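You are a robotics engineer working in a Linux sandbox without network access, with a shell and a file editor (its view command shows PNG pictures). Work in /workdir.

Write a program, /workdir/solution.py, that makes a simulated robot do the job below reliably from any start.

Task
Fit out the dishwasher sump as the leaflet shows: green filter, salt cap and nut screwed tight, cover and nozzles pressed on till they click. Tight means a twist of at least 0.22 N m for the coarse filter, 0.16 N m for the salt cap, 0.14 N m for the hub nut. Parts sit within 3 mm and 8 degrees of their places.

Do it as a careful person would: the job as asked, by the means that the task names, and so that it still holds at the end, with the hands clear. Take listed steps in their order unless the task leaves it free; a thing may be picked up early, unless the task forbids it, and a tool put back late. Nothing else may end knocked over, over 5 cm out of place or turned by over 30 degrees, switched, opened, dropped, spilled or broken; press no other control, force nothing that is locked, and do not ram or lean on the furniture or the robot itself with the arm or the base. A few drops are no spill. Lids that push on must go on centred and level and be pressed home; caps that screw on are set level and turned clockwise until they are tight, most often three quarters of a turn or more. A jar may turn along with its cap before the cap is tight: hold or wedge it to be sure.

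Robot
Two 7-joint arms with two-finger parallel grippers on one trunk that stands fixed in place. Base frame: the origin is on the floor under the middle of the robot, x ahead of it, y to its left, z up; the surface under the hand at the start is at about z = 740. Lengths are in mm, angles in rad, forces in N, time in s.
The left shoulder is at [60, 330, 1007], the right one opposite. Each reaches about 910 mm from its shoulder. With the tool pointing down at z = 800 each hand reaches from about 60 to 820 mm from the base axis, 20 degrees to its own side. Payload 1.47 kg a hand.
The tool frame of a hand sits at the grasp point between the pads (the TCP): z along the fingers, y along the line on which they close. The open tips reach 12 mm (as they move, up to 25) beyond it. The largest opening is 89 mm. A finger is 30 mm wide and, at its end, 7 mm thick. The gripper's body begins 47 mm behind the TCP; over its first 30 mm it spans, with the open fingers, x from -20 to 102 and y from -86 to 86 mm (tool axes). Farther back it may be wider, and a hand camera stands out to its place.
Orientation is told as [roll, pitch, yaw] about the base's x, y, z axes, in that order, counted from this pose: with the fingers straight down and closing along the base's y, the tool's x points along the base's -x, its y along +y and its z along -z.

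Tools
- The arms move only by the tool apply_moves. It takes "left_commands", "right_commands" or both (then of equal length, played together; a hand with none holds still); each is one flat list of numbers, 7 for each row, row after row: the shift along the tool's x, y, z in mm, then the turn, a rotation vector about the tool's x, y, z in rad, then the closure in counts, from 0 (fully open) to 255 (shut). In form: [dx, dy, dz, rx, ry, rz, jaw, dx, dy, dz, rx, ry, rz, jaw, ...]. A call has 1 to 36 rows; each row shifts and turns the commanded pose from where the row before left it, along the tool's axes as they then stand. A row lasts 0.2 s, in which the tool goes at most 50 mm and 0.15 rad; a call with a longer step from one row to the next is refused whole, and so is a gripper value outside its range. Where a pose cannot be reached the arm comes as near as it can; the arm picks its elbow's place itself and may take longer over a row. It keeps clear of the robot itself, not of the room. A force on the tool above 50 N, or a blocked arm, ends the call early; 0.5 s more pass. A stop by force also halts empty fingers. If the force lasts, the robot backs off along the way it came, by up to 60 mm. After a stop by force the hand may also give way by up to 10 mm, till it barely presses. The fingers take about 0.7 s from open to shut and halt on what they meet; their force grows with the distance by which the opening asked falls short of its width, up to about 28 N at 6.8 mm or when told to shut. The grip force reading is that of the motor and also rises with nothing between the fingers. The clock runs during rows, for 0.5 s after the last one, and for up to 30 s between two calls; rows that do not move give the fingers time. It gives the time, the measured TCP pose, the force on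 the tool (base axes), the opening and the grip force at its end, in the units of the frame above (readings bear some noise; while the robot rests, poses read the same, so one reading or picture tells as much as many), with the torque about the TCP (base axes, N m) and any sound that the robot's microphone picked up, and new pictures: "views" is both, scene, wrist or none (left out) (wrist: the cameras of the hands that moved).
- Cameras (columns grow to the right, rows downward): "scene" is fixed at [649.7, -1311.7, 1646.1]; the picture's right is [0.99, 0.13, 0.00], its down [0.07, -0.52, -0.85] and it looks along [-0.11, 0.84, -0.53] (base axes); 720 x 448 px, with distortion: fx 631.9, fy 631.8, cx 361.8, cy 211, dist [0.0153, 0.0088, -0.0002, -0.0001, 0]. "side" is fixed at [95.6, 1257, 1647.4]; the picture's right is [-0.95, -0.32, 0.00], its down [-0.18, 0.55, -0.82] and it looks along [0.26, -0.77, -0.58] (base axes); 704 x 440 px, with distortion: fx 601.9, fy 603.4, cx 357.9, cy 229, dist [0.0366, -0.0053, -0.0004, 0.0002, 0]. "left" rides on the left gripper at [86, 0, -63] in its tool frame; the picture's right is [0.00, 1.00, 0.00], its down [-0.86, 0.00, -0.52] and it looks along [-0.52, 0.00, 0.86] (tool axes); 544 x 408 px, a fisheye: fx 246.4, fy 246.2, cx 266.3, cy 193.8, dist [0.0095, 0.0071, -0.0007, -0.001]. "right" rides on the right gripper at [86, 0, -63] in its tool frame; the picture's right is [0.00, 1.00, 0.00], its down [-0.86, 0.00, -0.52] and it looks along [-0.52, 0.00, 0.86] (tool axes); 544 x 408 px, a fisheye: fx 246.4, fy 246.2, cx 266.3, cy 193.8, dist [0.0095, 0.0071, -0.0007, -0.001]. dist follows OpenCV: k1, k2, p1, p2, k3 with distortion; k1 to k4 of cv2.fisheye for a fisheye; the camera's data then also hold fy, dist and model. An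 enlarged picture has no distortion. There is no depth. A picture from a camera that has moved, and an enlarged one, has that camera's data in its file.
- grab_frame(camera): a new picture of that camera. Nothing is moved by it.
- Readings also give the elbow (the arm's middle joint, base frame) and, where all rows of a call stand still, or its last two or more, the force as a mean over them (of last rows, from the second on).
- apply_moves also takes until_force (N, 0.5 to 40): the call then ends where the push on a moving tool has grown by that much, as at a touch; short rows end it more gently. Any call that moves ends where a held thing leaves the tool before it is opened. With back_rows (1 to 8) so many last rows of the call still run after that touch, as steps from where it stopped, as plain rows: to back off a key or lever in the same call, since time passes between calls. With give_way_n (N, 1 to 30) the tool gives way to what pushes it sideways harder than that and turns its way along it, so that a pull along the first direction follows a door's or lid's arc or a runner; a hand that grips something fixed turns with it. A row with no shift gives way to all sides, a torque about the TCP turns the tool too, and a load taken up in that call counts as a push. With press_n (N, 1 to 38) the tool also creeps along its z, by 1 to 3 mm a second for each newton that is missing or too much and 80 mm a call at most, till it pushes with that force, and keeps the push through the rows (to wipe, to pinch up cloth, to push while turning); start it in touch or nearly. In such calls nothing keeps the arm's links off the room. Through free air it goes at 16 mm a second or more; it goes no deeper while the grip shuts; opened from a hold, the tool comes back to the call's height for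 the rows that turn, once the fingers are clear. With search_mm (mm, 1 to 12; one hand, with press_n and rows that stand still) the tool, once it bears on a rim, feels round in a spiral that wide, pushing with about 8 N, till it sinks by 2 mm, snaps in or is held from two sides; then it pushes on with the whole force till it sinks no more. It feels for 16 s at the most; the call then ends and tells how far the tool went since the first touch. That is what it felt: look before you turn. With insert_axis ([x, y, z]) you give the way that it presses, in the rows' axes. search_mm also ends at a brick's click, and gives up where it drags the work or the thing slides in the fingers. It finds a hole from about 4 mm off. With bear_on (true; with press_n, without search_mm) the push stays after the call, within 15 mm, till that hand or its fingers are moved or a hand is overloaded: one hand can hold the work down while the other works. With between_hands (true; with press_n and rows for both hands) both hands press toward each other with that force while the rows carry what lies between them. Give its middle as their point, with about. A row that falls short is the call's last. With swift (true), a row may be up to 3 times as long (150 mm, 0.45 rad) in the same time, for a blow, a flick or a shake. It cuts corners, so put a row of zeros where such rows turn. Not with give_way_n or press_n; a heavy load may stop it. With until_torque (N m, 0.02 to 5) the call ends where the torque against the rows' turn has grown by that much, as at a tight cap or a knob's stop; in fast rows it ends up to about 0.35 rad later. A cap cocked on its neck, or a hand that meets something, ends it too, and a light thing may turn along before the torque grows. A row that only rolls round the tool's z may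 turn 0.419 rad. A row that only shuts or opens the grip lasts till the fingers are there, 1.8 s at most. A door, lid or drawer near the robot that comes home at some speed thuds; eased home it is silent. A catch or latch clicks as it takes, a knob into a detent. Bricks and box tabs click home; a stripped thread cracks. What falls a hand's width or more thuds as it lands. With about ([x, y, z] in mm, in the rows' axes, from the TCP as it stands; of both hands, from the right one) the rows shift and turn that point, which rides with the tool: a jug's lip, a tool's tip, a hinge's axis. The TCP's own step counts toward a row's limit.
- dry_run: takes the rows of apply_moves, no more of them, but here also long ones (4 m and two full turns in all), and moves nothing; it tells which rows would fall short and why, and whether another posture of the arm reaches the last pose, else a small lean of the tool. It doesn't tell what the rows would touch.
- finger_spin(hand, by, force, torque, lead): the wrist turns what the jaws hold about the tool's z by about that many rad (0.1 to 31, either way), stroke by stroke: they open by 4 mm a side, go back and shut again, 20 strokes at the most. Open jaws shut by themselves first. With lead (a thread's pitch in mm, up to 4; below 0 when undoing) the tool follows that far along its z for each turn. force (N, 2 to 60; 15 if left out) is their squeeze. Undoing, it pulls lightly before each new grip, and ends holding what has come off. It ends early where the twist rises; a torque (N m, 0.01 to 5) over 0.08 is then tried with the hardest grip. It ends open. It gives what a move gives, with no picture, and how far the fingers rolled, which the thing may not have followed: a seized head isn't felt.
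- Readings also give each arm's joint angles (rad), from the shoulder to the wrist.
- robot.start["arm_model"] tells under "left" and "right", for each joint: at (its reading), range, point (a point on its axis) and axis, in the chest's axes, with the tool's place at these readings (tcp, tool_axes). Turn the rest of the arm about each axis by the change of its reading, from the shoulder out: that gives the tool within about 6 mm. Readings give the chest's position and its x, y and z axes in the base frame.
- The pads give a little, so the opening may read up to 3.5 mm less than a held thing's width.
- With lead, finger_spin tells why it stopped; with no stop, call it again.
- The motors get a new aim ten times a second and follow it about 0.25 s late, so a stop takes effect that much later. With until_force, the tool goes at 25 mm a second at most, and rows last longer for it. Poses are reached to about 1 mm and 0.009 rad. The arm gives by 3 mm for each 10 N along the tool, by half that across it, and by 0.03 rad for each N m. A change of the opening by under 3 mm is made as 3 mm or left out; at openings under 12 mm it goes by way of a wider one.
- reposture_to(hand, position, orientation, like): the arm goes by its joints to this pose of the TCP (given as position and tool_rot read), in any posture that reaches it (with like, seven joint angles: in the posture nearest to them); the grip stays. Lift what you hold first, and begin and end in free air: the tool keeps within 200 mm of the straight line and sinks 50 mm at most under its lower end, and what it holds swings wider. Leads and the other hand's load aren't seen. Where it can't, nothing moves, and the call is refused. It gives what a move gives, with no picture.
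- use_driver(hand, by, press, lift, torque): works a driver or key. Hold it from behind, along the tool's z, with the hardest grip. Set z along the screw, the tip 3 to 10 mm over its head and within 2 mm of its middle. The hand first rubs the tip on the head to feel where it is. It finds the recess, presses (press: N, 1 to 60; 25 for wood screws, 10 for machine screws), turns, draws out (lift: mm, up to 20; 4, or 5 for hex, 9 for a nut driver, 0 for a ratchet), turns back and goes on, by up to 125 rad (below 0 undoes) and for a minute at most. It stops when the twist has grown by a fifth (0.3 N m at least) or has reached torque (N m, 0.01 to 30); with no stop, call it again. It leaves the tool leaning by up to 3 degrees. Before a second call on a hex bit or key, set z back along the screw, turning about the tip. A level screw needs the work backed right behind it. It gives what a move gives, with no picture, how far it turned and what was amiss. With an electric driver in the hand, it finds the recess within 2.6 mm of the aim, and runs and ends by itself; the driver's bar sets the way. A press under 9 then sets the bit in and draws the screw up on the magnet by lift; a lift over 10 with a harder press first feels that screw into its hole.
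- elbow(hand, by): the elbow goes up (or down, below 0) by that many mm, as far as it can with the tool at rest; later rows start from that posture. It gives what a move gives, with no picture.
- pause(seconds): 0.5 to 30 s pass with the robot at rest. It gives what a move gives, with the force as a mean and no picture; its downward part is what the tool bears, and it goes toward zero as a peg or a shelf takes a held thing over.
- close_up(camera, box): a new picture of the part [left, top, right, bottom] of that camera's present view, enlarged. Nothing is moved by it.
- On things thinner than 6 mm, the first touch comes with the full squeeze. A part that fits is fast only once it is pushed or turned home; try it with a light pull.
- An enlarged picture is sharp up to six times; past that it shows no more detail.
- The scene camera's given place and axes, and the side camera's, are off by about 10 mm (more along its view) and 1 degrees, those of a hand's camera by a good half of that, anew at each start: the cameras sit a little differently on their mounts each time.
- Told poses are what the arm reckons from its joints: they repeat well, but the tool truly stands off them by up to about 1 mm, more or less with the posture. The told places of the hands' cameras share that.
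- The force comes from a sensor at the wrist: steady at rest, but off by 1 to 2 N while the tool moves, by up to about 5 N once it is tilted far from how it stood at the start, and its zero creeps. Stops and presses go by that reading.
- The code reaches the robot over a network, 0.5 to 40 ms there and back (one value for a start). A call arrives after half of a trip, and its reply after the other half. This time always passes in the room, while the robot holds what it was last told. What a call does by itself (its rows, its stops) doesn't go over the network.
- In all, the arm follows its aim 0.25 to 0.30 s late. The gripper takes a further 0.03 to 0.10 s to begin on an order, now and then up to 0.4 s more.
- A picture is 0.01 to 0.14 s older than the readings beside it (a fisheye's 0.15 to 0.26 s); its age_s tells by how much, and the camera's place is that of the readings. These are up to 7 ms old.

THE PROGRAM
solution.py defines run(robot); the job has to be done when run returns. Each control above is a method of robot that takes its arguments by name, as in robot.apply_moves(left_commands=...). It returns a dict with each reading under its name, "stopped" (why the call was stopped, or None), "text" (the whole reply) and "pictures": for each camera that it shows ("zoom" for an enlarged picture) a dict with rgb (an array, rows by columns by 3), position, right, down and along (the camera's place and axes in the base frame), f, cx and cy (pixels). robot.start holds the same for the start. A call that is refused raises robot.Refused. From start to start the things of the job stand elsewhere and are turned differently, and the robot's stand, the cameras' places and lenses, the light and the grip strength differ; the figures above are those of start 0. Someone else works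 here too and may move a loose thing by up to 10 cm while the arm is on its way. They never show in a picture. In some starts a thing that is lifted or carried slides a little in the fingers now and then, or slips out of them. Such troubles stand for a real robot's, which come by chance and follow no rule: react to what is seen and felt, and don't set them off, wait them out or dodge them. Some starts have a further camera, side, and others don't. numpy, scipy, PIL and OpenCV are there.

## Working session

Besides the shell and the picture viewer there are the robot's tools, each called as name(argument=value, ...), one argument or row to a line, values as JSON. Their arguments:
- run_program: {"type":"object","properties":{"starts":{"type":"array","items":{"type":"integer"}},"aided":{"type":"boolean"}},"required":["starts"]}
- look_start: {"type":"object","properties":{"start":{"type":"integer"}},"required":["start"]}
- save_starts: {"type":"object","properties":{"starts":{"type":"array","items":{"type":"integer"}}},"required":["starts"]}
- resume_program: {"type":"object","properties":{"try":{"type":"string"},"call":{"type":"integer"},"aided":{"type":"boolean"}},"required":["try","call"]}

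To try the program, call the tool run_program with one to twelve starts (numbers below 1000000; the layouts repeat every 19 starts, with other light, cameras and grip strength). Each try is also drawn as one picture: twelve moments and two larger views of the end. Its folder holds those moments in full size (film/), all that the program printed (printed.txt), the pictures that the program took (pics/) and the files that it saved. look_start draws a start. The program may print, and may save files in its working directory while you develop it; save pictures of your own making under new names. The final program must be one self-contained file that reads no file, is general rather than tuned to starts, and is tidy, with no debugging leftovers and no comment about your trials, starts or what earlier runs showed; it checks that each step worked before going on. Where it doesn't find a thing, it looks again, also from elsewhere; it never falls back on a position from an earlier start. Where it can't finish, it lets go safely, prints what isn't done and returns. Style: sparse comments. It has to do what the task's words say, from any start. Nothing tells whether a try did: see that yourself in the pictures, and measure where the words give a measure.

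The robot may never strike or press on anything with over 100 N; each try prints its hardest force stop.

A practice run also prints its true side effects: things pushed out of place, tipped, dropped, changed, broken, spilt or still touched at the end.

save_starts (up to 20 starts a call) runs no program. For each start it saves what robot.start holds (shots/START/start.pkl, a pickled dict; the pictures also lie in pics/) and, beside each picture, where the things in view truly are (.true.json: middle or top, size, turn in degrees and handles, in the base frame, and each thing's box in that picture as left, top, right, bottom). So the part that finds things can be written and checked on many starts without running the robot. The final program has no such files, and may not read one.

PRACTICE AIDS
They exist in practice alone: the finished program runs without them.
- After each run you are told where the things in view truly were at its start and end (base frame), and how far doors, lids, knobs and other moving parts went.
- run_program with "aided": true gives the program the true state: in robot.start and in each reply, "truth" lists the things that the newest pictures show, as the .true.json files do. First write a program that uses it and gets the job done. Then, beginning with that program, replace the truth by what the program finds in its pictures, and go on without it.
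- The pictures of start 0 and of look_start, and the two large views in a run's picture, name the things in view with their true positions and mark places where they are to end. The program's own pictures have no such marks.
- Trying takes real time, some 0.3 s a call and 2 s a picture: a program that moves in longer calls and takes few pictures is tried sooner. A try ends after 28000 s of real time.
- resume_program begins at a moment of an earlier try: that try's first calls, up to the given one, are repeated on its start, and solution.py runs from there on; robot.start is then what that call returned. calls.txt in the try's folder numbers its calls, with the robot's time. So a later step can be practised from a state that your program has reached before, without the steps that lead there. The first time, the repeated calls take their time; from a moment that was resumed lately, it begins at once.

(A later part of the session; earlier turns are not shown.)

run_program(
  starts=[126,127,128,129,130,131,132,133],
)

```text
start 126: the program ran to its end; ended at 1794 s after 1391 calls; force stops 0; side effects: none; picture: runs/054_start126/film.png
truly, at the start (base frame, mm): dishwasher sump middle [515.0, 10.0, 805.0], turned -90.0 degrees; pump impeller middle [657.0, 137.0, 750.0], turned -23.0 degrees; check valve middle [361.0, 36.0, 754.0], turned 170.0 degrees; sieve plate middle [626.0, 302.0, 761.0], turned -88.0 degrees; fine filter middle [484.0, 235.0, 778.0], turned 120.0 degrees; bearing ring middle [513.0, -340.0, 757.0], turned -94.0 degrees; spare spray arm middle [495.0, -419.0, 756.0], turned 169.0 degrees; pump cover middle [366.0, 384.0, 760.0], turned 69.0 degrees; coarse filter middle [501.0, 339.0, 778.0], turned -99.0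 degrees; salt cap middle [361.0, 493.0, 755.0], turned 46.0 degrees; hub nut middle [655.0, 79.0, 748.0], turned -48.0 degrees; orange nozzle middle [364.0, -20.0, 749.0], turned 21.0 degrees; teal nozzle middle [410.0, -300.0, 757.0], turned 134.0 degrees; teal nozzle middle [516.0, -486.0, 749.0], turned 93.0 degrees; teal nozzle middle [605.0, -361.0, 757.0], turned 14.0 degrees; teal nozzle middle [359.0, -96.0, 749.0], turned 121.0 degrees
truly, at the end (base frame, mm): dishwasher sump middle [516.0, 11.0, 805.0], turned -90.0 degrees; pump impeller middle [473.0, -24.0, 810.0], turned -42.0 degrees; check valve middle [473.0, -81.0, 804.0], turned 167.0 degrees; sieve plate middle [503.0, 66.0, 809.0], turned -91.0 degrees; fine filter middle [503.0, 67.0, 784.0], turned 99.0 degrees; bearing ring middle [576.0, 12.0, 842.0], turned 97.0 degrees; spare spray arm middle [575.0, 11.0, 853.0], turned 90.0 degrees; pump cover middle [473.0, -24.0, 813.0], turned 14.0 degrees; coarse filter middle [503.0, 66.0, 804.0], turned -90.0 degrees; salt cap middle [570.0, -71.0, 809.0], turned 168.0 degrees; hub nut middle [576.0, 11.0, 870.0], turned 72.0 degrees; orange nozzle middle [576.0, -123.0, 863.0], turned -111.0 degrees; teal nozzle middle [576.0, -43.0, 863.0], turned 53.0 degrees; teal nozzle middle [576.0, -83.0, 863.0], turned -106.0 degrees; teal nozzle middle [575.0, 106.0, 863.0], turned 140.0 degrees; teal nozzle middle [575.0, 66.0, 863.0], turned 164.0 degrees
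The salt cap is tight at 0.28 N m.
The coarse filter is tight at 0.44 N m.
Setback: the bearing ring slipped from the fingers.
The hub nut is tight at 0.34 N m.
Setback: the fingers met something beside the teal nozzle.

start 127: the program ran to its end; ended at 1671 s after 1276 calls; force stops 0; side effects: none; picture: runs/054_start127/film.png
truly, at the start (base frame, mm): dishwasher sump middle [600.0, -16.0, 805.0], turned 14.0 degrees; pump impeller middle [465.0, 155.0, 750.0], turned 134.0 degrees; check valve middle [665.0, 307.0, 762.0], turned 123.0 degrees; sieve plate middle [754.0, 489.0, 759.0], turned 28.0 degrees; fine filter middle [604.0, 533.0, 774.0], turned 160.0 degrees; bearing ring middle [610.0, -305.0, 757.0], turned -90.0 degrees; spare spray arm middle [547.0, -459.0, 754.0], turned 166.0 degrees; pump cover middle [641.0, 179.0, 752.0], turned 52.0 degrees; coarse filter middle [613.0, 372.0, 778.0], turned -92.0 degrees; salt cap middle [482.0, 390.0, 757.0], turned -124.0 degrees; hub nut middle [697.0, -225.0, 756.0], turned 108.0 degrees; orange nozzle middle [623.0, -256.0, 757.0], turned -25.0 degrees; teal nozzle middle [483.0, -190.0, 757.0], turned -155.0 degrees; teal nozzle middle [519.0, -362.0, 757.0], turned 50.0 degrees; teal nozzle middle [637.0, -365.0, 757.0], turned 137.0 degrees; teal nozzle middle [428.0, 40.0, 749.0], turned 83.0 degrees
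truly, at the end (base frame, mm): dishwasher sump middle [600.0, -16.0, 805.0], turned 14.0 degrees; pump impeller middle [645.0, -48.0, 810.0], turned 122.0 degrees; check valve middle [699.0, -35.0, 804.0], turned 102.0 degrees; sieve plate middle [550.0, -42.0, 809.0], turned 14.0 degrees; fine filter middle [550.0, -42.0, 784.0], turned 93.0 degrees; bearing ring middle [585.0, 42.0, 842.0], turned -56.0 degrees; spare spray arm middle [585.0, 42.0, 853.0], turned -166.0 degrees; pump cover middle [646.0, -49.0, 813.0], turned -7.0 degrees; coarse filter middle [550.0, -42.0, 804.0], turned 12.0 degrees; salt cap middle [666.0, 57.0, 809.0], turned 31.0 degrees; hub nut middle [585.0, 42.0, 870.0], turned -52.0 degrees; orange nozzle middle [715.0, 75.0, 863.0], turned -126.0 degrees; teal nozzle middle [676.0, 65.0, 863.0], turned 110.0 degrees; teal nozzle middle [493.0, 19.0, 863.0], turned -101.0 degrees; teal nozzle middle [531.0, 29.0, 863.0], turned -98.0 degrees; teal nozzle middle [638.0, 56.0, 863.0], turned 89.0 degrees
The salt cap is tight at 0.29 N m.
The coarse filter is tight at 0.62 N m.
Setback: the hub nut is no longer where it was.
The hub nut is tight at 0.25 N m.

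start 128: the program ran to its end; ended at 1610 s after 1283 calls; force stops 0; side effects: none; picture: runs/054_start128/film.png
truly, at the start (base frame, mm): dishwasher sump middle [464.0, 67.0, 805.0], turned -123.0 degrees; pump impeller middle [352.0, 459.0, 758.0], turned 151.0 degrees; check valve middle [483.0, 282.0, 762.0], turned 68.0 degrees; sieve plate middle [648.0, 469.0, 760.0], turned -131.0 degrees; fine filter middle [481.0, 538.0, 776.0], turned 14.0 degrees; bearing ring middle [508.0, -261.0, 757.0], turned -89.0 degrees; spare spray arm middle [588.0, -392.0, 756.0], turned -5.0 degrees; pump cover middle [620.0, 308.0, 760.0], turned 134.0 degrees; coarse filter middle [451.0, 378.0, 778.0], turned -170.0 degrees; salt cap middle [363.0, 341.0, 757.0], turned -44.0 degrees; hub nut middle [620.0, -167.0, 756.0], turned -79.0 degrees; orange nozzle middle [312.0, -297.0, 749.0], turned -31.0 degrees; teal nozzle middle [474.0, -94.0, 749.0], turned 145.0 degrees; teal nozzle middle [400.0, -341.0, 757.0], turned -93.0 degrees; teal nozzle middle [496.0, -324.0, 757.0], turned -15.0 degrees; teal nozzle middle [467.0, -186.0, 757.0], turned 62.0 degrees
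truly, at the end (base frame, mm): dishwasher sump middle [464.0, 67.0, 805.0], turned -123.0 degrees; pump impeller middle [408.0, 61.0, 810.0], turned 91.0 degrees; check valve middle [378.0, 14.0, 804.0], turned 30.0 degrees; sieve plate middle [484.0, 120.0, 809.0], turned -123.0 degrees; fine filter middle [483.0, 120.0, 784.0], turned -54.0 degrees; bearing ring middle [514.0, 34.0, 842.0], turned -59.0 degrees; spare spray arm middle [515.0, 34.0, 853.0], turned 57.0 degrees; pump cover middle [409.0, 61.0, 813.0], turned 101.0 degrees; coarse filter middle [483.0, 121.0, 804.0], turned -124.0 degrees; salt cap middle [465.0, -31.0, 809.0], turned 108.0 degrees; hub nut middle [515.0, 35.0, 870.0], turned 130.0 degrees; orange nozzle middle [588.0, 147.0, 863.0], turned -86.0 degrees; teal nozzle middle [544.0, 80.0, 863.0], turned -32.0 degrees; teal nozzle middle [566.0, 114.0, 863.0], turned 134.0 degrees; teal nozzle middle [463.0, -45.0, 863.0], turned -6.0 degrees; teal nozzle middle [485.0, -12.0, 863.0], turned -64.0 degrees
The salt cap is tight at 0.26 N m.
The coarse filter is tight at 0.47 N m.
The hub nut is tight at 0.24 N m.

start 129: the program ran to its end; ended at 1715 s after 1376 calls; force stops 0; side effects: none; picture: runs/054_start129/film.png
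truly, at the start (base frame, mm): dishwasher sump middle [515.0, 110.0, 805.0], turned -90.0 degrees; pump impeller middle [718.0, 425.0, 750.0], turned 128.0 degrees; check valve middle [647.0, 165.0, 754.0], turned 161.0 degrees; sieve plate middle [520.0, 566.0, 756.0], turned -88.0 degrees; fine filter middle [317.0, 547.0, 774.0], turned 86.0 degrees; bearing ring middle [506.0, -197.0, 757.0], turned -88.0 degrees; spare spray arm middle [563.0, -366.0, 754.0], turned -137.0 degrees; pump cover middle [470.0, 310.0, 760.0], turned -81.0 degrees; coarse filter middle [478.0, 419.0, 778.0], turned -89.0 degrees; salt cap middle [564.0, 370.0, 757.0], turned 92.0 degrees; hub nut middle [335.0, -73.0, 753.0], turned 88.0 degrees; orange nozzle middle [558.0, -108.0, 757.0], turned -9.0 degrees; teal nozzle middle [512.0, -130.0, 757.0], turned -132.0 degrees; teal nozzle middle [365.0, 79.0, 749.0], turned -162.0 degrees; teal nozzle middle [327.0, -234.0, 749.0], turned -43.0 degrees; teal nozzle middle [387.0, 116.0, 749.0], turned 72.0 degrees
truly, at the end (base frame, mm): dishwasher sump middle [515.0, 110.0, 805.0], turned -90.0 degrees; pump impeller middle [473.0, 73.0, 810.0], turned 91.0 degrees; check valve middle [472.0, 18.0, 804.0], turned 145.0 degrees; sieve plate middle [503.0, 165.0, 809.0], turned -90.0 degrees; fine filter middle [503.0, 165.0, 784.0], turned 12.0 degrees; bearing ring middle [575.0, 110.0, 842.0], turned -68.0 degrees; spare spray arm middle [576.0, 110.0, 853.0], turned -90.0 degrees; pump cover middle [472.0, 74.0, 813.0], turned -112.0 degrees; coarse filter middle [503.0, 165.0, 804.0], turned -92.0 degrees; salt cap middle [569.0, 27.0, 809.0], turned -114.0 degrees; hub nut middle [575.0, 109.0, 870.0], turned -118.0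 degrees; orange nozzle middle [577.0, 244.0, 863.0], turned 169.0 degrees; teal nozzle middle [576.0, 164.0, 863.0], turned 169.0 degrees; teal nozzle middle [577.0, 204.0, 863.0], turned 98.0 degrees; teal nozzle middle [575.0, 15.0, 863.0], turned 174.0 degrees; teal nozzle middle [576.0, 55.0, 863.0], turned -134.0 degrees
The salt cap is tight at 0.25 N m.
The coarse filter is tight at 0.51 N m.
The hub nut is tight at 0.25 N m.

start 130: the program ran to its end; ended at 1620 s after 1294 calls; force stops 0; side effects: none; picture: runs/054_start130/film.png
truly, at the start (base frame, mm): dishwasher sump middle [589.0, -73.0, 805.0], turned -112.0 degrees; pump impeller middle [647.0, 227.0, 758.0], turned 93.0 degrees; check valve middle [738.0, 162.0, 754.0], turned -77.0 degrees; sieve plate middle [567.0, 407.0, 756.0], turned -161.0 degrees; fine filter middle [399.0, 411.0, 775.0], turned -85.0 degrees; bearing ring middle [576.0, -421.0, 757.0], turned -92.0 degrees; spare spray arm middle [563.0, -510.0, 756.0], turned -2.0 degrees; pump cover middle [409.0, 228.0, 760.0], turned -48.0 degrees; coarse filter middle [557.0, 247.0, 778.0], turned 64.0 degrees; salt cap middle [390.0, -62.0, 749.0], turned -41.0 degrees; hub nut middle [399.0, -417.0, 754.0], turned -78.0 degrees; orange nozzle middle [388.0, -379.0, 749.0], turned -115.0 degrees; teal nozzle middle [472.0, -256.0, 749.0], turned -112.0 degrees; teal nozzle middle [561.0, -261.0, 749.0], turned -160.0 degrees; teal nozzle middle [406.0, -181.0, 749.0], turned 84.0 degrees; teal nozzle middle [467.0, -587.0, 749.0], turned -41.0 degrees
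truly, at the end (base frame, mm): dishwasher sump middle [589.0, -74.0, 805.0], turned -112.0 degrees; pump impeller middle [535.0, -91.0, 810.0], turned 64.0 degrees; check valve middle [515.0, -143.0, 804.0], turned -109.0 degrees; sieve plate middle [597.0, -18.0, 809.0], turned -112.0 degrees; fine filter middle [597.0, -18.0, 784.0], turned -164.0 degrees; bearing ring middle [645.0, -95.0, 842.0], turned -60.0 degrees; spare spray arm middle [644.0, -96.0, 853.0], turned 68.0 degrees; pump cover middle [536.0, -91.0, 813.0], turned -74.0 degrees; coarse filter middle [597.0, -18.0, 804.0], turned 68.0 degrees; salt cap middle [609.0, -170.0, 809.0], turned 154.0 degrees; hub nut middle [645.0, -96.0, 870.0], turned 97.0 degrees; orange nozzle middle [595.0, -221.0, 863.0], turned -42.0 degrees; teal nozzle middle [610.0, -184.0, 863.0], turned -129.0 degrees; teal nozzle middle [664.0, -45.0, 863.0], turned 153.0 degrees; teal nozzle middle [624.0, -147.0, 863.0], turned 172.0 degrees; teal nozzle middle [679.0, -8.0, 863.0], turned -81.0 degrees
The salt cap is tight at 0.29 N m.
The coarse filter is tight at 0.45 N m.
The hub nut is tight at 0.22 N m.

start 131: the program ran to its end; ended at 1725 s after 1368 calls; force stops 0; side effects: none; picture: runs/054_start131/film.png
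truly, at the start (base frame, mm): dishwasher sump middle [560.0, -29.0, 805.0], turned -91.0 degrees; pump impeller middle [610.0, 479.0, 750.0], turned -154.0 degrees; check valve middle [712.0, -49.0, 754.0], turned -129.0 degrees; sieve plate middle [766.0, 266.0, 754.0], turned -159.0 degrees; fine filter middle [456.0, 178.0, 778.0], turned 121.0 degrees; bearing ring middle [573.0, -359.0, 757.0], turned -88.0 degrees; spare spray arm middle [622.0, -488.0, 756.0], turned 178.0 degrees; pump cover middle [576.0, 159.0, 760.0], turned 95.0 degrees; coarse filter middle [546.0, 246.0, 778.0], turned -88.0 degrees; salt cap middle [593.0, 387.0, 756.0], turned 151.0 degrees; hub nut middle [651.0, -380.0, 756.0], turned -30.0 degrees; orange nozzle middle [684.0, -292.0, 757.0], turned -19.0 degrees; teal nozzle middle [694.0, -122.0, 749.0], turned 58.0 degrees; teal nozzle middle [414.0, -226.0, 749.0], turned 10.0 degrees; teal nozzle middle [422.0, -91.0, 749.0], turned 76.0 degrees; teal nozzle middle [460.0, -402.0, 757.0], turned -57.0 degrees
truly, at the end (base frame, mm): dishwasher sump middle [560.0, -29.0, 805.0], turned -91.0 degrees; pump impeller middle [516.0, -64.0, 810.0], turned 148.0 degrees; check valve middle [515.0, -119.0, 804.0], turned -128.0 degrees; sieve plate middle [549.0, 27.0, 809.0], turned 89.0 degrees; fine filter middle [548.0, 26.0, 784.0], turned 111.0 degrees; bearing ring middle [620.0, -30.0, 842.0], turned -46.0 degrees; spare spray arm middle [619.0, -30.0, 853.0], turned -91.0 degrees; pump cover middle [516.0, -64.0, 813.0], turned 71.0 degrees; coarse filter middle [548.0, 27.0, 804.0], turned -92.0 degrees; salt cap middle [612.0, -112.0, 809.0], turned -145.0 degrees; hub nut middle [620.0, -30.0, 870.0], turned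 151.0 degrees; orange nozzle middle [622.0, 104.0, 863.0], turned 152.0 degrees; teal nozzle middle [618.0, -85.0, 863.0], turned -169.0 degrees; teal nozzle middle [620.0, 25.0, 863.0], turned 161.0 degrees; teal nozzle middle [618.0, -125.0, 863.0], turned -122.0 degrees; teal nozzle middle [621.0, 65.0, 863.0], turned 141.0 degrees
The salt cap is tight at 0.29 N m.
The coarse filter is tight at 0.42 N m.
Setback: the hub nut is no longer where it was.
The hub nut is tight at 0.25 N m.

start 132: the program ran to its end; ended at 1636 s after 1272 calls; force stops 0; side effects: none; picture: runs/054_start132/film.png
truly, at the start (base frame, mm): dishwasher sump middle [598.0, -8.0, 805.0], turned 89.0 degrees; pump impeller middle [418.0, 249.0, 758.0], turned -14.0 degrees; check valve middle [348.0, 119.0, 754.0], turned -82.0 degrees; sieve plate middle [620.0, 384.0, 760.0], turned -115.0 degrees; fine filter middle [466.0, 425.0, 775.0], turned -101.0 degrees; bearing ring middle [573.0, -345.0, 757.0], turned -90.0 degrees; spare spray arm middle [563.0, -435.0, 756.0], turned 0.0 degrees; pump cover middle [762.0, 201.0, 752.0], turned 154.0 degrees; coarse filter middle [492.0, 308.0, 778.0], turned 30.0 degrees; salt cap middle [426.0, 11.0, 749.0], turned 146.0 degrees; hub nut middle [522.0, -564.0, 748.0], turned -63.0 degrees; orange nozzle middle [692.0, -160.0, 749.0], turned -1.0 degrees; teal nozzle middle [380.0, -70.0, 749.0], turned -61.0 degrees; teal nozzle middle [499.0, -175.0, 749.0], turned 116.0 degrees; teal nozzle middle [530.0, -509.0, 749.0], turned -145.0 degrees; teal nozzle middle [636.0, -357.0, 757.0], turned -64.0 degrees
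truly, at the end (base frame, mm): dishwasher sump middle [598.0, -8.0, 805.0], turned 89.0 degrees; pump impeller middle [641.0, 27.0, 810.0], turned -26.0 degrees; check valve middle [642.0, 83.0, 804.0], turned -67.0 degrees; sieve plate middle [611.0, -64.0, 809.0], turned -91.0 degrees; fine filter middle [610.0, -63.0, 784.0], turned 178.0 degrees; bearing ring middle [538.0, -7.0, 842.0], turned -56.0 degrees; spare spray arm middle [538.0, -7.0, 853.0], turned 89.0 degrees; pump cover middle [642.0, 27.0, 813.0], turned 138.0 degrees; coarse filter middle [610.0, -64.0, 804.0], turned 88.0 degrees; salt cap middle [545.0, 74.0, 809.0], turned -16.0 degrees; hub nut middle [538.0, -8.0, 870.0], turned -174.0 degrees; orange nozzle middle [541.0, 127.0, 863.0], turned 161.0 degrees; teal nozzle middle [537.0, -62.0, 863.0], turned 173.0 degrees; teal nozzle middle [539.0, 47.0, 863.0], turned 165.0 degrees; teal nozzle middle [536.0, -102.0, 863.0], turned -100.0 degrees; teal nozzle middle [540.0, 87.0, 863.0], turned 147.0 degrees
The salt cap is tight at 0.30 N m.
The coarse filter is tight at 0.64 N m.
The hub nut is tight at 0.24 N m.

start 133: the program ran to its end; ended at 1736 s after 1362 calls; force stops 0; side effects: none; picture: runs/054_start133/film.png
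truly, at the start (base frame, mm): dishwasher sump middle [515.0, 110.0, 805.0], turned -90.0 degrees; pump impeller middle [676.0, 383.0, 758.0], turned 147.0 degrees; check valve middle [649.0, 221.0, 754.0], turned 51.0 degrees; sieve plate middle [626.0, 493.0, 764.0], turned -82.0 degrees; fine filter middle [508.0, 548.0, 778.0], turned -13.0 degrees; bearing ring middle [524.0, -235.0, 757.0], turned -94.0 degrees; spare spray arm middle [539.0, -348.0, 756.0], turned 16.0 degrees; pump cover middle [529.0, 288.0, 757.0], turned 19.0 degrees; coarse filter middle [499.0, 429.0, 778.0], turned -89.0 degrees; salt cap middle [351.0, 430.0, 756.0], turned 144.0 degrees; hub nut middle [650.0, -142.0, 756.0], turned -112.0 degrees; orange nozzle middle [352.0, -96.0, 749.0], turned 29.0 degrees; teal nozzle middle [444.0, -60.0, 749.0], turned 103.0 degrees; teal nozzle middle [526.0, -45.0, 749.0], turned -3.0 degrees; teal nozzle middle [498.0, -159.0, 757.0], turned -150.0 degrees; teal nozzle middle [378.0, -37.0, 749.0], turned 153.0 degrees
truly, at the end (base frame, mm): dishwasher sump middle [515.0, 110.0, 805.0], turned -90.0 degrees; pump impeller middle [472.0, 74.0, 810.0], turned 110.0 degrees; check valve middle [473.0, 19.0, 804.0], turned 25.0 degrees; sieve plate middle [503.0, 165.0, 809.0], turned -90.0 degrees; fine filter middle [503.0, 165.0, 784.0], turned -60.0 degrees; bearing ring middle [576.0, 110.0, 842.0], turned -66.0 degrees; spare spray arm middle [576.0, 110.0, 853.0], turned 90.0 degrees; pump cover middle [472.0, 74.0, 813.0], turned 10.0 degrees; coarse filter middle [503.0, 165.0, 804.0], turned -91.0 degrees; salt cap middle [569.0, 28.0, 809.0], turned -138.0 degrees; hub nut middle [575.0, 110.0, 870.0], turned 96.0 degrees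; orange nozzle middle [576.0, -24.0, 863.0], turned -104.0 degrees; teal nozzle middle [576.0, 205.0, 863.0], turned 159.0 degrees; teal nozzle middle [576.0, 55.0, 863.0], turned -161.0 degrees; teal nozzle middle [576.0, 15.0, 863.0], turned -139.0 degrees; teal nozzle middle [576.0, 165.0, 863.0], turned 173.0 degrees
The salt cap is tight at 0.30 N m.
The coarse filter is tight at 0.45 N m.
The hub nut is tight at 0.24 N m.
Setback: the orange nozzle did not find its socket.
```

View /workdir/runs/054_start133/film.png

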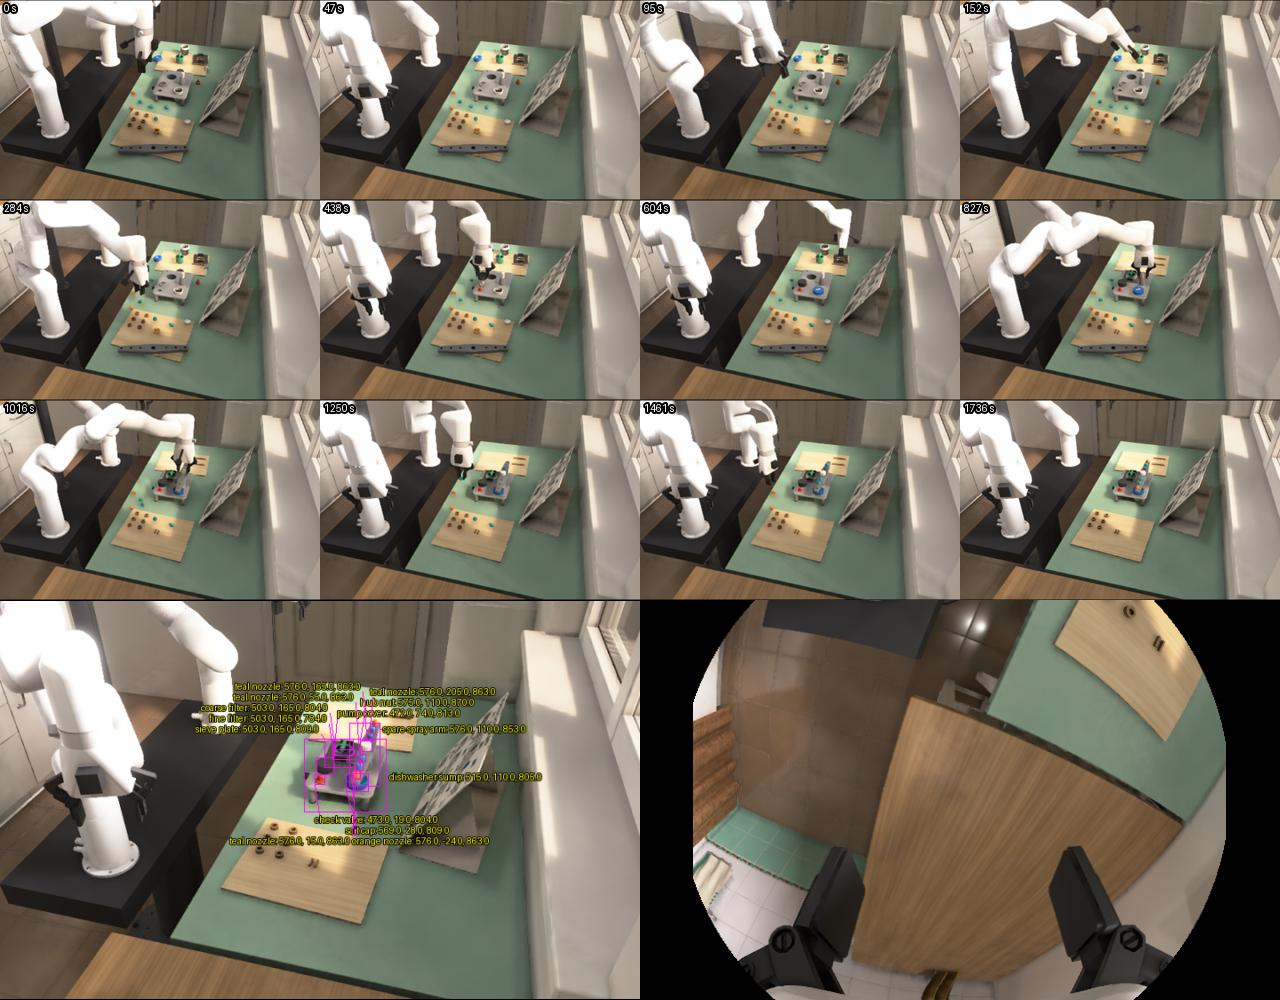

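```bash
cd /workdir && ls runs/054_start133 && cat runs/054_start133/printed.txt && grep -c -i "snap\|click" runs/054_start133/calls.txt; head -5 runs/054_start133/calls.txt
```

```text
calls.txt
film
film.png
pics
printed.txt
solution.py
The salt cap is tight at 0.30 N m.
The coarse filter is tight at 0.45 N m.
The hub nut is tight at 0.24 N m.
Setback: the orange nozzle did not find its socket.
0
1 3.4 s reposture_to
2 4.3 s apply_moves
3 5.4 s apply_moves
4 7.7 s reposture_to
5 9.6 s reposture_to
```

```bash
cd /workdir && for s in 126 127 128 129 130 131 132 133; do ls runs/054_start$s/pics | grep -v json | tail -2 | tr '\n' ' '; ls runs/054_start$s/pics | wc -l; done; cat dev/mont.py | head -30
```

```text
955_zoom.png 997_zoom.png 410
990_zoom.png 993_zoom.png 386
960_zoom.png 997_zoom.png 382
992_zoom.png 995_zoom.png 396
953_zoom.png 993_zoom.png 380
982_zoom.png 985_zoom.png 400
983_zoom.png 986_zoom.png 374
989_zoom.png 992_zoom.png 396
import sys,cv2,numpy as np
def mont(files,out,cols=3,rot=False,size=None,label=True):
    ims=[cv2.imread(f) if isinstance(f,str) else f for f in files]
    if rot: ims=[cv2.rotate(i,cv2.ROTATE_180) for i in ims]
    if size: ims=[cv2.resize(i,None,fx=size/max(i.shape[:2]),fy=size/max(i.shape[:2]),interpolation=cv2.INTER_AREA) for i in ims]
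    H=max(i.shape[0] for i in ims);W=max(i.shape[1] for i in ims)
    rows=(len(ims)+cols-1)//cols
    o=np.zeros((rows*H,cols*W,3),np.uint8)
    for k,i in enumerate(ims):
        y,x=k//cols*H,k%cols*W
        o[y:y+i.shape[0],x:x+i.shape[1]]=i
        if label:
            t=files[k].split('/')[-1][:-4] if isinstance(files[k],str) else str(k)
            cv2.putText(o,t,(x+3,y+14),0,0.45,(0,0,0),3);cv2.putText(o,t,(x+3,y+14),0,0.45,(0,255,255),1)
    cv2.imwrite(out,o)
if __name__=='__main__':
    a=sys.argv[1:]; kw={}
    while a[0].startswith('-'):
        if a[0]=='-r': kw['rot']=True; a=a[1:]
        elif a[0]=='-c': kw['cols']=int(a[1]); a=a[2:]
        elif a[0]=='-s': kw['size']=int(a[1]); a=a[2:]
    mont(a[1:],a[0],**kw)
```

run_program(
  starts=[134,135,136,137,138,139,140,141],
)

```text
start 134: the program ran to its end; ended at 1635 s after 1305 calls; force stops 0; side effects: none; picture: runs/055_start134/film.png
truly, at the start (base frame, mm): dishwasher sump middle [488.0, 20.0, 805.0], turned -91.0 degrees; pump impeller middle [498.0, 473.0, 750.0], turned 22.0 degrees; check valve middle [316.0, 219.0, 754.0], turned -4.0 degrees; sieve plate middle [716.0, 309.0, 754.0], turned 23.0 degrees; fine filter middle [394.0, 247.0, 778.0], turned 5.0 degrees; bearing ring middle [510.0, -305.0, 757.0], turned -90.0 degrees; spare spray arm middle [529.0, -436.0, 756.0], turned 169.0 degrees; pump cover middle [589.0, 206.0, 760.0], turned 10.0 degrees; coarse filter middle [494.0, 294.0, 778.0], turned -87.0 degrees; salt cap middle [388.0, 395.0, 757.0], turned 161.0 degrees; hub nut middle [312.0, -202.0, 748.0], turned -100.0 degrees; orange nozzle middle [312.0, -133.0, 749.0], turned -83.0 degrees; teal nozzle middle [433.0, -150.0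, 749.0], turned 131.0 degrees; teal nozzle middle [650.0, -90.0, 749.0], turned -58.0 degrees; teal nozzle middle [596.0, -200.0, 757.0], turned -145.0 degrees; teal nozzle middle [453.0, -190.0, 757.0], turned -99.0 degrees
truly, at the end (base frame, mm): dishwasher sump middle [489.0, 20.0, 805.0], turned -91.0 degrees; pump impeller middle [445.0, -15.0, 810.0], turned -33.0 degrees; check valve middle [443.0, -71.0, 804.0], turned -34.0 degrees; sieve plate middle [477.0, 76.0, 809.0], turned -91.0 degrees; fine filter middle [477.0, 76.0, 784.0], turned -10.0 degrees; bearing ring middle [549.0, 19.0, 842.0], turned -56.0 degrees; spare spray arm middle [548.0, 19.0, 853.0], turned -91.0 degrees; pump cover middle [445.0, -15.0, 813.0], turned -22.0 degrees; coarse filter middle [477.0, 75.0, 804.0], turned -93.0 degrees; salt cap middle [541.0, -63.0, 809.0], turned -63.0 degrees; hub nut middle [549.0, 19.0, 870.0], turned 111.0 degrees; orange nozzle middle [551.0, 154.0, 863.0], turned 78.0 degrees; teal nozzle middle [549.0, 74.0, 863.0], turned 158.0 degrees; teal nozzle middle [547.0, -36.0, 863.0], turned -145.0 degrees; teal nozzle middle [546.0, -75.0, 863.0], turned -64.0 degrees; teal nozzle middle [550.0, 114.0, 863.0], turned 159.0 degrees
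The salt cap is tight at 0.28 N m.
The coarse filter is tight at 0.65 N m.
The hub nut is tight at 0.33 N m.

start 135: the program ran to its end; ended at 1742 s after 1319 calls; force stops 0; side effects: none; picture: runs/055_start135/film.png
truly, at the start (base frame, mm): dishwasher sump middle [502.0, 75.0, 805.0], turned -95.0 degrees; pump impeller middle [325.0, 299.0, 754.0], turned 98.0 degrees; check valve middle [519.0, 244.0, 751.0], turned -120.0 degrees; sieve plate middle [656.0, 440.0, 761.0], turned -40.0 degrees; fine filter middle [437.0, 527.0, 778.0], turned 109.0 degrees; bearing ring middle [527.0, -281.0, 757.0], turned -92.0 degrees; spare spray arm middle [585.0, -438.0, 753.0], turned 169.0 degrees; pump cover middle [655.0, 287.0, 760.0], turned -167.0 degrees; coarse filter middle [483.0, 396.0, 778.0], turned -93.0 degrees; salt cap middle [357.0, 437.0, 757.0], turned -37.0 degrees; hub nut middle [346.0, 25.0, 748.0], turned 36.0 degrees; orange nozzle middle [577.0, -104.0, 749.0], turned -76.0 degrees; teal nozzle middle [319.0, -375.0, 749.0], turned 102.0 degrees; teal nozzle middle [505.0, -209.0, 757.0], turned -102.0 degrees; teal nozzle middle [595.0, -304.0, 757.0], turned -7.0 degrees; teal nozzle middle [585.0, -221.0, 757.0], turned -125.0 degrees
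truly, at the end (base frame, mm): dishwasher sump middle [502.0, 75.0, 805.0], turned -95.0 degrees; pump impeller middle [456.0, 42.0, 810.0], turned 61.0 degrees; check valve middle [452.0, -13.0, 804.0], turned -149.0 degrees; sieve plate middle [493.0, 131.0, 809.0], turned -95.0 degrees; fine filter middle [492.0, 131.0, 784.0], turned 59.0 degrees; bearing ring middle [561.0, 71.0, 842.0], turned -59.0 degrees; spare spray arm middle [561.0, 71.0, 853.0], turned -94.0 degrees; pump cover middle [456.0, 43.0, 813.0], turned 163.0 degrees; coarse filter middle [493.0, 131.0, 804.0], turned -97.0 degrees; salt cap middle [549.0, -11.0, 809.0], turned 58.0 degrees; hub nut middle [561.0, 71.0, 870.0], turned -122.0 degrees; orange nozzle middle [551.0, -64.0, 863.0], turned -110.0 degrees; teal nozzle middle [554.0, -24.0, 863.0], turned 107.0 degrees; teal nozzle middle [566.0, 125.0, 863.0], turned 150.0 degrees; teal nozzle middle [569.0, 165.0, 863.0], turned 144.0 degrees; teal nozzle middle [557.0, 16.0, 863.0], turned -136.0 degrees
The salt cap is tight at 0.29 N m.
The coarse filter is tight at 0.64 N m.
The hub nut is tight at 0.30 N m.

start 136: the program ran to its end; ended at 1644 s after 1271 calls; force stops 0; side effects: none; picture: runs/055_start136/film.png
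truly, at the start (base frame, mm): dishwasher sump middle [480.0, 80.0, 805.0], turned -89.0 degrees; pump impeller middle [312.0, 81.0, 750.0], turned 27.0 degrees; check valve middle [264.0, 424.0, 751.0], turned 103.0 degrees; sieve plate middle [555.0, 519.0, 757.0], turned 163.0 degrees; fine filter middle [423.0, 530.0, 774.0], turned 32.0 degrees; bearing ring middle [460.0, -255.0, 757.0], turned -90.0 degrees; spare spray arm middle [455.0, -412.0, 755.0], turned -42.0 degrees; pump cover middle [312.0, 294.0, 760.0], turned 70.0 degrees; coarse filter middle [481.0, 332.0, 778.0], turned -167.0 degrees; salt cap middle [308.0, 182.0, 749.0], turned -163.0 degrees; hub nut middle [466.0, -95.0, 748.0], turned -76.0 degrees; orange nozzle middle [315.0, -136.0, 757.0], turned -107.0 degrees; teal nozzle middle [282.0, -33.0, 749.0], turned 29.0 degrees; teal nozzle middle [592.0, -49.0, 749.0], turned 86.0 degrees; teal nozzle middle [315.0, 18.0, 749.0], turned -29.0 degrees; teal nozzle middle [509.0, -224.0, 757.0], turned -168.0 degrees
truly, at the end (base frame, mm): dishwasher sump middle [481.0, 80.0, 805.0], turned -89.0 degrees; pump impeller middle [438.0, 43.0, 810.0], turned 31.0 degrees; check valve middle [439.0, -12.0, 804.0], turned 166.0 degrees; sieve plate middle [467.0, 134.0, 809.0], turned 91.0 degrees; fine filter middle [468.0, 134.0, 784.0], turned -35.0 degrees; bearing ring middle [540.0, 80.0, 842.0], turned -58.0 degrees; spare spray arm middle [540.0, 80.0, 853.0], turned 91.0 degrees; pump cover middle [438.0, 43.0, 813.0], turned 47.0 degrees; coarse filter middle [467.0, 135.0, 804.0], turned -90.0 degrees; salt cap middle [535.0, -2.0, 809.0], turned -53.0 degrees; hub nut middle [541.0, 80.0, 870.0], turned 115.0 degrees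; orange nozzle middle [538.0, 215.0, 863.0], turned 57.0 degrees; teal nozzle middle [540.0, 135.0, 863.0], turned 172.0 degrees; teal nozzle middle [542.0, -15.0, 863.0], turned 120.0 degrees; teal nozzle middle [541.0, 25.0, 863.0], turned -164.0 degrees; teal nozzle middle [539.0, 175.0, 863.0], turned -168.0 degrees
The salt cap is tight at 0.30 N m.
The coarse filter is tight at 0.46 N m.
The hub nut is tight at 0.31 N m.

start 137: the program ran to its end; ended at 1624 s after 1292 calls; force stops 0; side effects: none; picture: runs/055_start137/film.png
truly, at the start (base frame, mm): dishwasher sump middle [648.0, -87.0, 805.0], turned 177.0 degrees; pump impeller middle [439.0, 283.0, 755.0], turned -3.0 degrees; check valve middle [468.0, -29.0, 754.0], turned -166.0 degrees; sieve plate middle [713.0, 146.0, 761.0], turned -13.0 degrees; fine filter middle [573.0, 345.0, 778.0], turned 39.0 degrees; bearing ring middle [630.0, -395.0, 757.0], turned -90.0 degrees; spare spray arm middle [619.0, -485.0, 756.0], turned 0.0 degrees; pump cover middle [439.0, 64.0, 752.0], turned -15.0 degrees; coarse filter middle [598.0, 220.0, 778.0], turned 70.0 degrees; salt cap middle [695.0, 352.0, 754.0], turned 46.0 degrees; hub nut middle [475.0, -576.0, 748.0], turned 154.0 degrees; orange nozzle middle [444.0, -237.0, 749.0], turned 27.0 degrees; teal nozzle middle [441.0, -100.0, 749.0], turned 92.0 degrees; teal nozzle middle [654.0, -279.0, 757.0], turned -154.0 degrees; teal nozzle middle [483.0, -74.0, 749.0], turned -167.0 degrees; teal nozzle middle [413.0, -145.0, 749.0], turned -10.0 degrees
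truly, at the end (base frame, mm): dishwasher sump middle [648.0, -87.0, 805.0], turned 177.0 degrees; pump impeller middle [615.0, -43.0, 810.0], turned -49.0 degrees; check valve middle [559.0, -39.0, 804.0], turned -170.0 degrees; sieve plate middle [704.0, -78.0, 809.0], turned -3.0 degrees; fine filter middle [704.0, -77.0, 784.0], turned -23.0 degrees; bearing ring middle [644.0, -147.0, 842.0], turned -64.0 degrees; spare spray arm middle [644.0, -147.0, 853.0], turned -3.0 degrees; pump cover middle [615.0, -42.0, 813.0], turned -12.0 degrees; coarse filter middle [704.0, -78.0, 804.0], turned 175.0 degrees; salt cap middle [563.0, -136.0, 809.0], turned 141.0 degrees; hub nut middle [644.0, -147.0, 870.0], turned 23.0 degrees; orange nozzle middle [510.0, -140.0, 863.0], turned 129.0 degrees; teal nozzle middle [739.0, -153.0, 863.0], turned -100.0 degrees; teal nozzle middle [589.0, -144.0, 863.0], turned 133.0 degrees; teal nozzle middle [699.0, -151.0, 863.0], turned -100.0 degrees; teal nozzle middle [549.0, -142.0, 863.0], turned -100.0 degrees
The salt cap is tight at 1.10 N m.
The coarse filter is tight at 0.41 N m.
Setback: the spray arm is no longer where it was.
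The hub nut is tight at 0.31 N m.

start 138: the program ran to its end; ended at 1730 s after 1335 calls; force stops 0; side effects: none; picture: runs/055_start138/film.png
truly, at the start (base frame, mm): dishwasher sump middle [399.0, -78.0, 805.0], turned -90.0 degrees; pump impeller middle [576.0, -69.0, 750.0], turned 153.0 degrees; check valve middle [468.0, -234.0, 754.0], turned 6.0 degrees; sieve plate middle [582.0, 319.0, 759.0], turned 35.0 degrees; fine filter middle [419.0, 428.0, 770.0], turned 2.0 degrees; bearing ring middle [418.0, -443.0, 757.0], turned -89.0 degrees; spare spray arm middle [396.0, -612.0, 753.0], turned -166.0 degrees; pump cover middle [296.0, 165.0, 760.0], turned 19.0 degrees; coarse filter middle [354.0, 244.0, 778.0], turned -20.0 degrees; salt cap middle [263.0, 361.0, 757.0], turned 174.0 degrees; hub nut middle [258.0, -307.0, 753.0], turned 127.0 degrees; orange nozzle middle [244.0, -201.0, 749.0], turned 161.0 degrees; teal nozzle middle [212.0, -366.0, 749.0], turned 141.0 degrees; teal nozzle middle [418.0, -519.0, 757.0], turned 48.0 degrees; teal nozzle middle [361.0, -246.0, 749.0], turned -1.0 degrees; teal nozzle middle [267.0, -102.0, 749.0], turned 8.0 degrees
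truly, at the end (base frame, mm): dishwasher sump middle [398.0, -78.0, 805.0], turned -90.0 degrees; pump impeller middle [356.0, -114.0, 810.0], turned 158.0 degrees; check valve middle [356.0, -170.0, 804.0], turned 19.0 degrees; sieve plate middle [385.0, -23.0, 809.0], turned -90.0 degrees; fine filter middle [385.0, -23.0, 784.0], turned -85.0 degrees; bearing ring middle [459.0, -77.0, 842.0], turned -39.0 degrees; spare spray arm middle [458.0, -77.0, 853.0], turned -89.0 degrees; pump cover middle [356.0, -114.0, 813.0], turned -10.0 degrees; coarse filter middle [385.0, -23.0, 804.0], turned 89.0 degrees; salt cap middle [453.0, -160.0, 809.0], turned -64.0 degrees; hub nut middle [458.0, -78.0, 870.0], turned -39.0 degrees; orange nozzle middle [457.0, 58.0, 863.0], turned 88.0 degrees; teal nozzle middle [457.0, 18.0, 863.0], turned -24.0 degrees; teal nozzle middle [459.0, -172.0, 863.0], turned 1.0 degrees; teal nozzle middle [459.0, -132.0, 863.0], turned -48.0 degrees; teal nozzle middle [458.0, -22.0, 863.0], turned 164.0 degrees
The salt cap is tight at 0.25 N m.
Setback: the fine filter slipped from the fingers.
The coarse filter is tight at 0.55 N m.
The hub nut is tight at 0.27 N m.

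start 139: the program ran to its end; ended at 1871 s after 1427 calls; force stops 0; side effects: none; picture: runs/055_start139/film.png
truly, at the start (base frame, mm): dishwasher sump middle [440.0, -11.0, 805.0], turned 85.0 degrees; pump impeller middle [471.0, 487.0, 756.0], turned 67.0 degrees; check valve middle [361.0, 217.0, 762.0], turned 139.0 degrees; sieve plate middle [492.0, 381.0, 764.0], turned -87.0 degrees; fine filter middle [288.0, 180.0, 774.0], turned 97.0 degrees; bearing ring middle [427.0, -297.0, 757.0], turned -89.0 degrees; spare spray arm middle [373.0, -450.0, 755.0], turned 142.0 degrees; pump cover middle [267.0, 67.0, 752.0], turned -143.0 degrees; coarse filter middle [381.0, 376.0, 778.0], turned -53.0 degrees; salt cap middle [240.0, 284.0, 757.0], turned 134.0 degrees; hub nut middle [253.0, -5.0, 748.0], turned -72.0 degrees; orange nozzle middle [383.0, -237.0, 757.0], turned -110.0 degrees; teal nozzle middle [314.0, -303.0, 757.0], turned 48.0 degrees; teal nozzle middle [263.0, -251.0, 757.0], turned 159.0 degrees; teal nozzle middle [479.0, -255.0, 757.0], turned -118.0 degrees; teal nozzle middle [520.0, -206.0, 757.0], turned 162.0 degrees
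truly, at the end (base frame, mm): dishwasher sump middle [441.0, -11.0, 805.0], turned 86.0 degrees; pump impeller middle [486.0, 22.0, 810.0], turned -10.0 degrees; check valve middle [490.0, 77.0, 804.0], turned 129.0 degrees; sieve plate middle [450.0, -67.0, 809.0], turned -95.0 degrees; fine filter middle [449.0, -67.0, 784.0], turned 94.0 degrees; bearing ring middle [381.0, -6.0, 842.0], turned -47.0 degrees; spare spray arm middle [381.0, -6.0, 853.0], turned -95.0 degrees; pump cover middle [486.0, 22.0, 813.0], turned -129.0 degrees; coarse filter middle [449.0, -67.0, 804.0], turned -96.0 degrees; salt cap middle [393.0, 75.0, 809.0], turned -23.0 degrees; hub nut middle [381.0, -6.0, 870.0], turned 96.0 degrees; orange nozzle middle [392.0, 128.0, 863.0], turned -19.0 degrees; teal nozzle middle [389.0, 89.0, 863.0], turned 145.0 degrees; teal nozzle middle [374.0, -100.0, 863.0], turned 156.0 degrees; teal nozzle middle [386.0, 49.0, 863.0], turned 153.0 degrees; teal nozzle middle [377.0, -61.0, 863.0], turned -170.0 degrees
The salt cap is tight at 0.30 N m.
The coarse filter is tight at 0.45 N m.
The hub nut is tight at 0.24 N m.

start 140: the program ran to its end; ended at 1796 s after 1374 calls; force stops 0; side effects: none; picture: runs/055_start140/film.png
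truly, at the start (base frame, mm): dishwasher sump middle [606.0, 50.0, 805.0], turned 91.0 degrees; pump impeller middle [595.0, 298.0, 758.0], turned -17.0 degrees; check valve middle [664.0, 232.0, 754.0], turned 5.0 degrees; sieve plate middle [705.0, 449.0, 764.0], turned 76.0 degrees; fine filter middle [538.0, 539.0, 778.0], turned -95.0 degrees; bearing ring middle [610.0, -255.0, 757.0], turned -90.0 degrees; spare spray arm middle [671.0, -345.0, 756.0], turned -6.0 degrees; pump cover middle [440.0, 449.0, 758.0], turned -34.0 degrees; coarse filter middle [587.0, 404.0, 778.0], turned -96.0 degrees; salt cap middle [520.0, 336.0, 757.0], turned 83.0 degrees; hub nut middle [743.0, 118.0, 748.0], turned -84.0 degrees; orange nozzle middle [571.0, -439.0, 749.0], turned 123.0 degrees; teal nozzle middle [608.0, -151.0, 757.0], turned 148.0 degrees; teal nozzle middle [744.0, -109.0, 749.0], turned -14.0 degrees; teal nozzle middle [523.0, -412.0, 749.0], turned 103.0 degrees; teal nozzle middle [403.0, -272.0, 749.0], turned -180.0 degrees
truly, at the end (base frame, mm): dishwasher sump middle [606.0, 50.0, 805.0], turned 91.0 degrees; pump impeller middle [648.0, 87.0, 810.0], turned -34.0 degrees; check valve middle [647.0, 143.0, 804.0], turned -1.0 degrees; sieve plate middle [619.0, -5.0, 809.0], turned -89.0 degrees; fine filter middle [619.0, -5.0, 784.0], turned -151.0 degrees; bearing ring middle [546.0, 50.0, 842.0], turned -61.0 degrees; spare spray arm middle [546.0, 49.0, 853.0], turned 91.0 degrees; pump cover middle [648.0, 87.0, 813.0], turned -89.0 degrees; coarse filter middle [620.0, -5.0, 804.0], turned -91.0 degrees; salt cap middle [550.0, 131.0, 809.0], turned -95.0 degrees; hub nut middle [546.0, 49.0, 870.0], turned -56.0 degrees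; orange nozzle middle [550.0, -85.0, 863.0], turned -97.0 degrees; teal nozzle middle [545.0, 104.0, 863.0], turned -167.0 degrees; teal nozzle middle [548.0, -5.0, 863.0], turned 176.0 degrees; teal nozzle middle [549.0, -45.0, 863.0], turned -107.0 degrees; teal nozzle middle [544.0, 144.0, 863.0], turned 165.0 degrees
The salt cap is tight at 0.28 N m.
The coarse filter is tight at 0.60 N m.
Setback: the hub nut is no longer where it was.
The hub nut is tight at 0.36 N m.

start 141: the program ran to its end; ended at 1676 s after 1317 calls; force stops 0; side effects: none; picture: runs/055_start141/film.png
truly, at the start (base frame, mm): dishwasher sump middle [470.0, 61.0, 805.0], turned -30.0 degrees; pump impeller middle [464.0, 265.0, 758.0], turned 159.0 degrees; check valve middle [278.0, 89.0, 754.0], turned -99.0 degrees; sieve plate middle [656.0, 371.0, 754.0], turned 54.0 degrees; fine filter middle [394.0, 576.0, 770.0], turned -76.0 degrees; bearing ring middle [463.0, -274.0, 757.0], turned -87.0 degrees; spare spray arm middle [441.0, -405.0, 756.0], turned -7.0 degrees; pump cover middle [281.0, 257.0, 757.0], turned -165.0 degrees; coarse filter middle [430.0, 375.0, 778.0], turned -90.0 degrees; salt cap middle [306.0, 480.0, 757.0], turned -166.0 degrees; hub nut middle [492.0, -164.0, 756.0], turned 153.0 degrees; orange nozzle middle [367.0, -142.0, 749.0], turned 178.0 degrees; teal nozzle middle [257.0, -183.0, 749.0], turned 26.0 degrees; teal nozzle middle [343.0, -227.0, 757.0], turned -162.0 degrees; teal nozzle middle [264.0, -257.0, 749.0], turned 123.0 degrees; teal nozzle middle [257.0, -39.0, 749.0], turned -32.0 degrees
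truly, at the end (base frame, mm): dishwasher sump middle [470.0, 61.0, 805.0], turned -30.0 degrees; pump impeller middle [480.0, 6.0, 810.0], turned 126.0 degrees; check valve middle [528.0, -22.0, 804.0], turned -88.0 degrees; sieve plate middle [416.0, 77.0, 809.0], turned -30.0 degrees; fine filter middle [416.0, 77.0, 784.0], turned -149.0 degrees; bearing ring middle [499.0, 114.0, 842.0], turned -50.0 degrees; spare spray arm middle [499.0, 114.0, 853.0], turned -29.0 degrees; pump cover middle [480.0, 6.0, 813.0], turned 155.0 degrees; coarse filter middle [416.0, 77.0, 804.0], turned -30.0 degrees; salt cap middle [568.0, 68.0, 809.0], turned -42.0 degrees; hub nut middle [500.0, 113.0, 870.0], turned 4.0 degrees; orange nozzle middle [382.0, 179.0, 863.0], turned -112.0 degrees; teal nozzle middle [416.0, 160.0, 863.0], turned 177.0 degrees; teal nozzle middle [547.0, 87.0, 863.0], turned -16.0 degrees; teal nozzle middle [582.0, 67.0, 863.0], turned -112.0 degrees; teal nozzle middle [451.0, 140.0, 863.0], turned 55.0 degrees
Setback: the pump cover can't be fitted with this grip.
The salt cap is tight at 0.25 N m.
The coarse filter is tight at 0.43 N m.
The hub nut is tight at 0.25 N m.
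```

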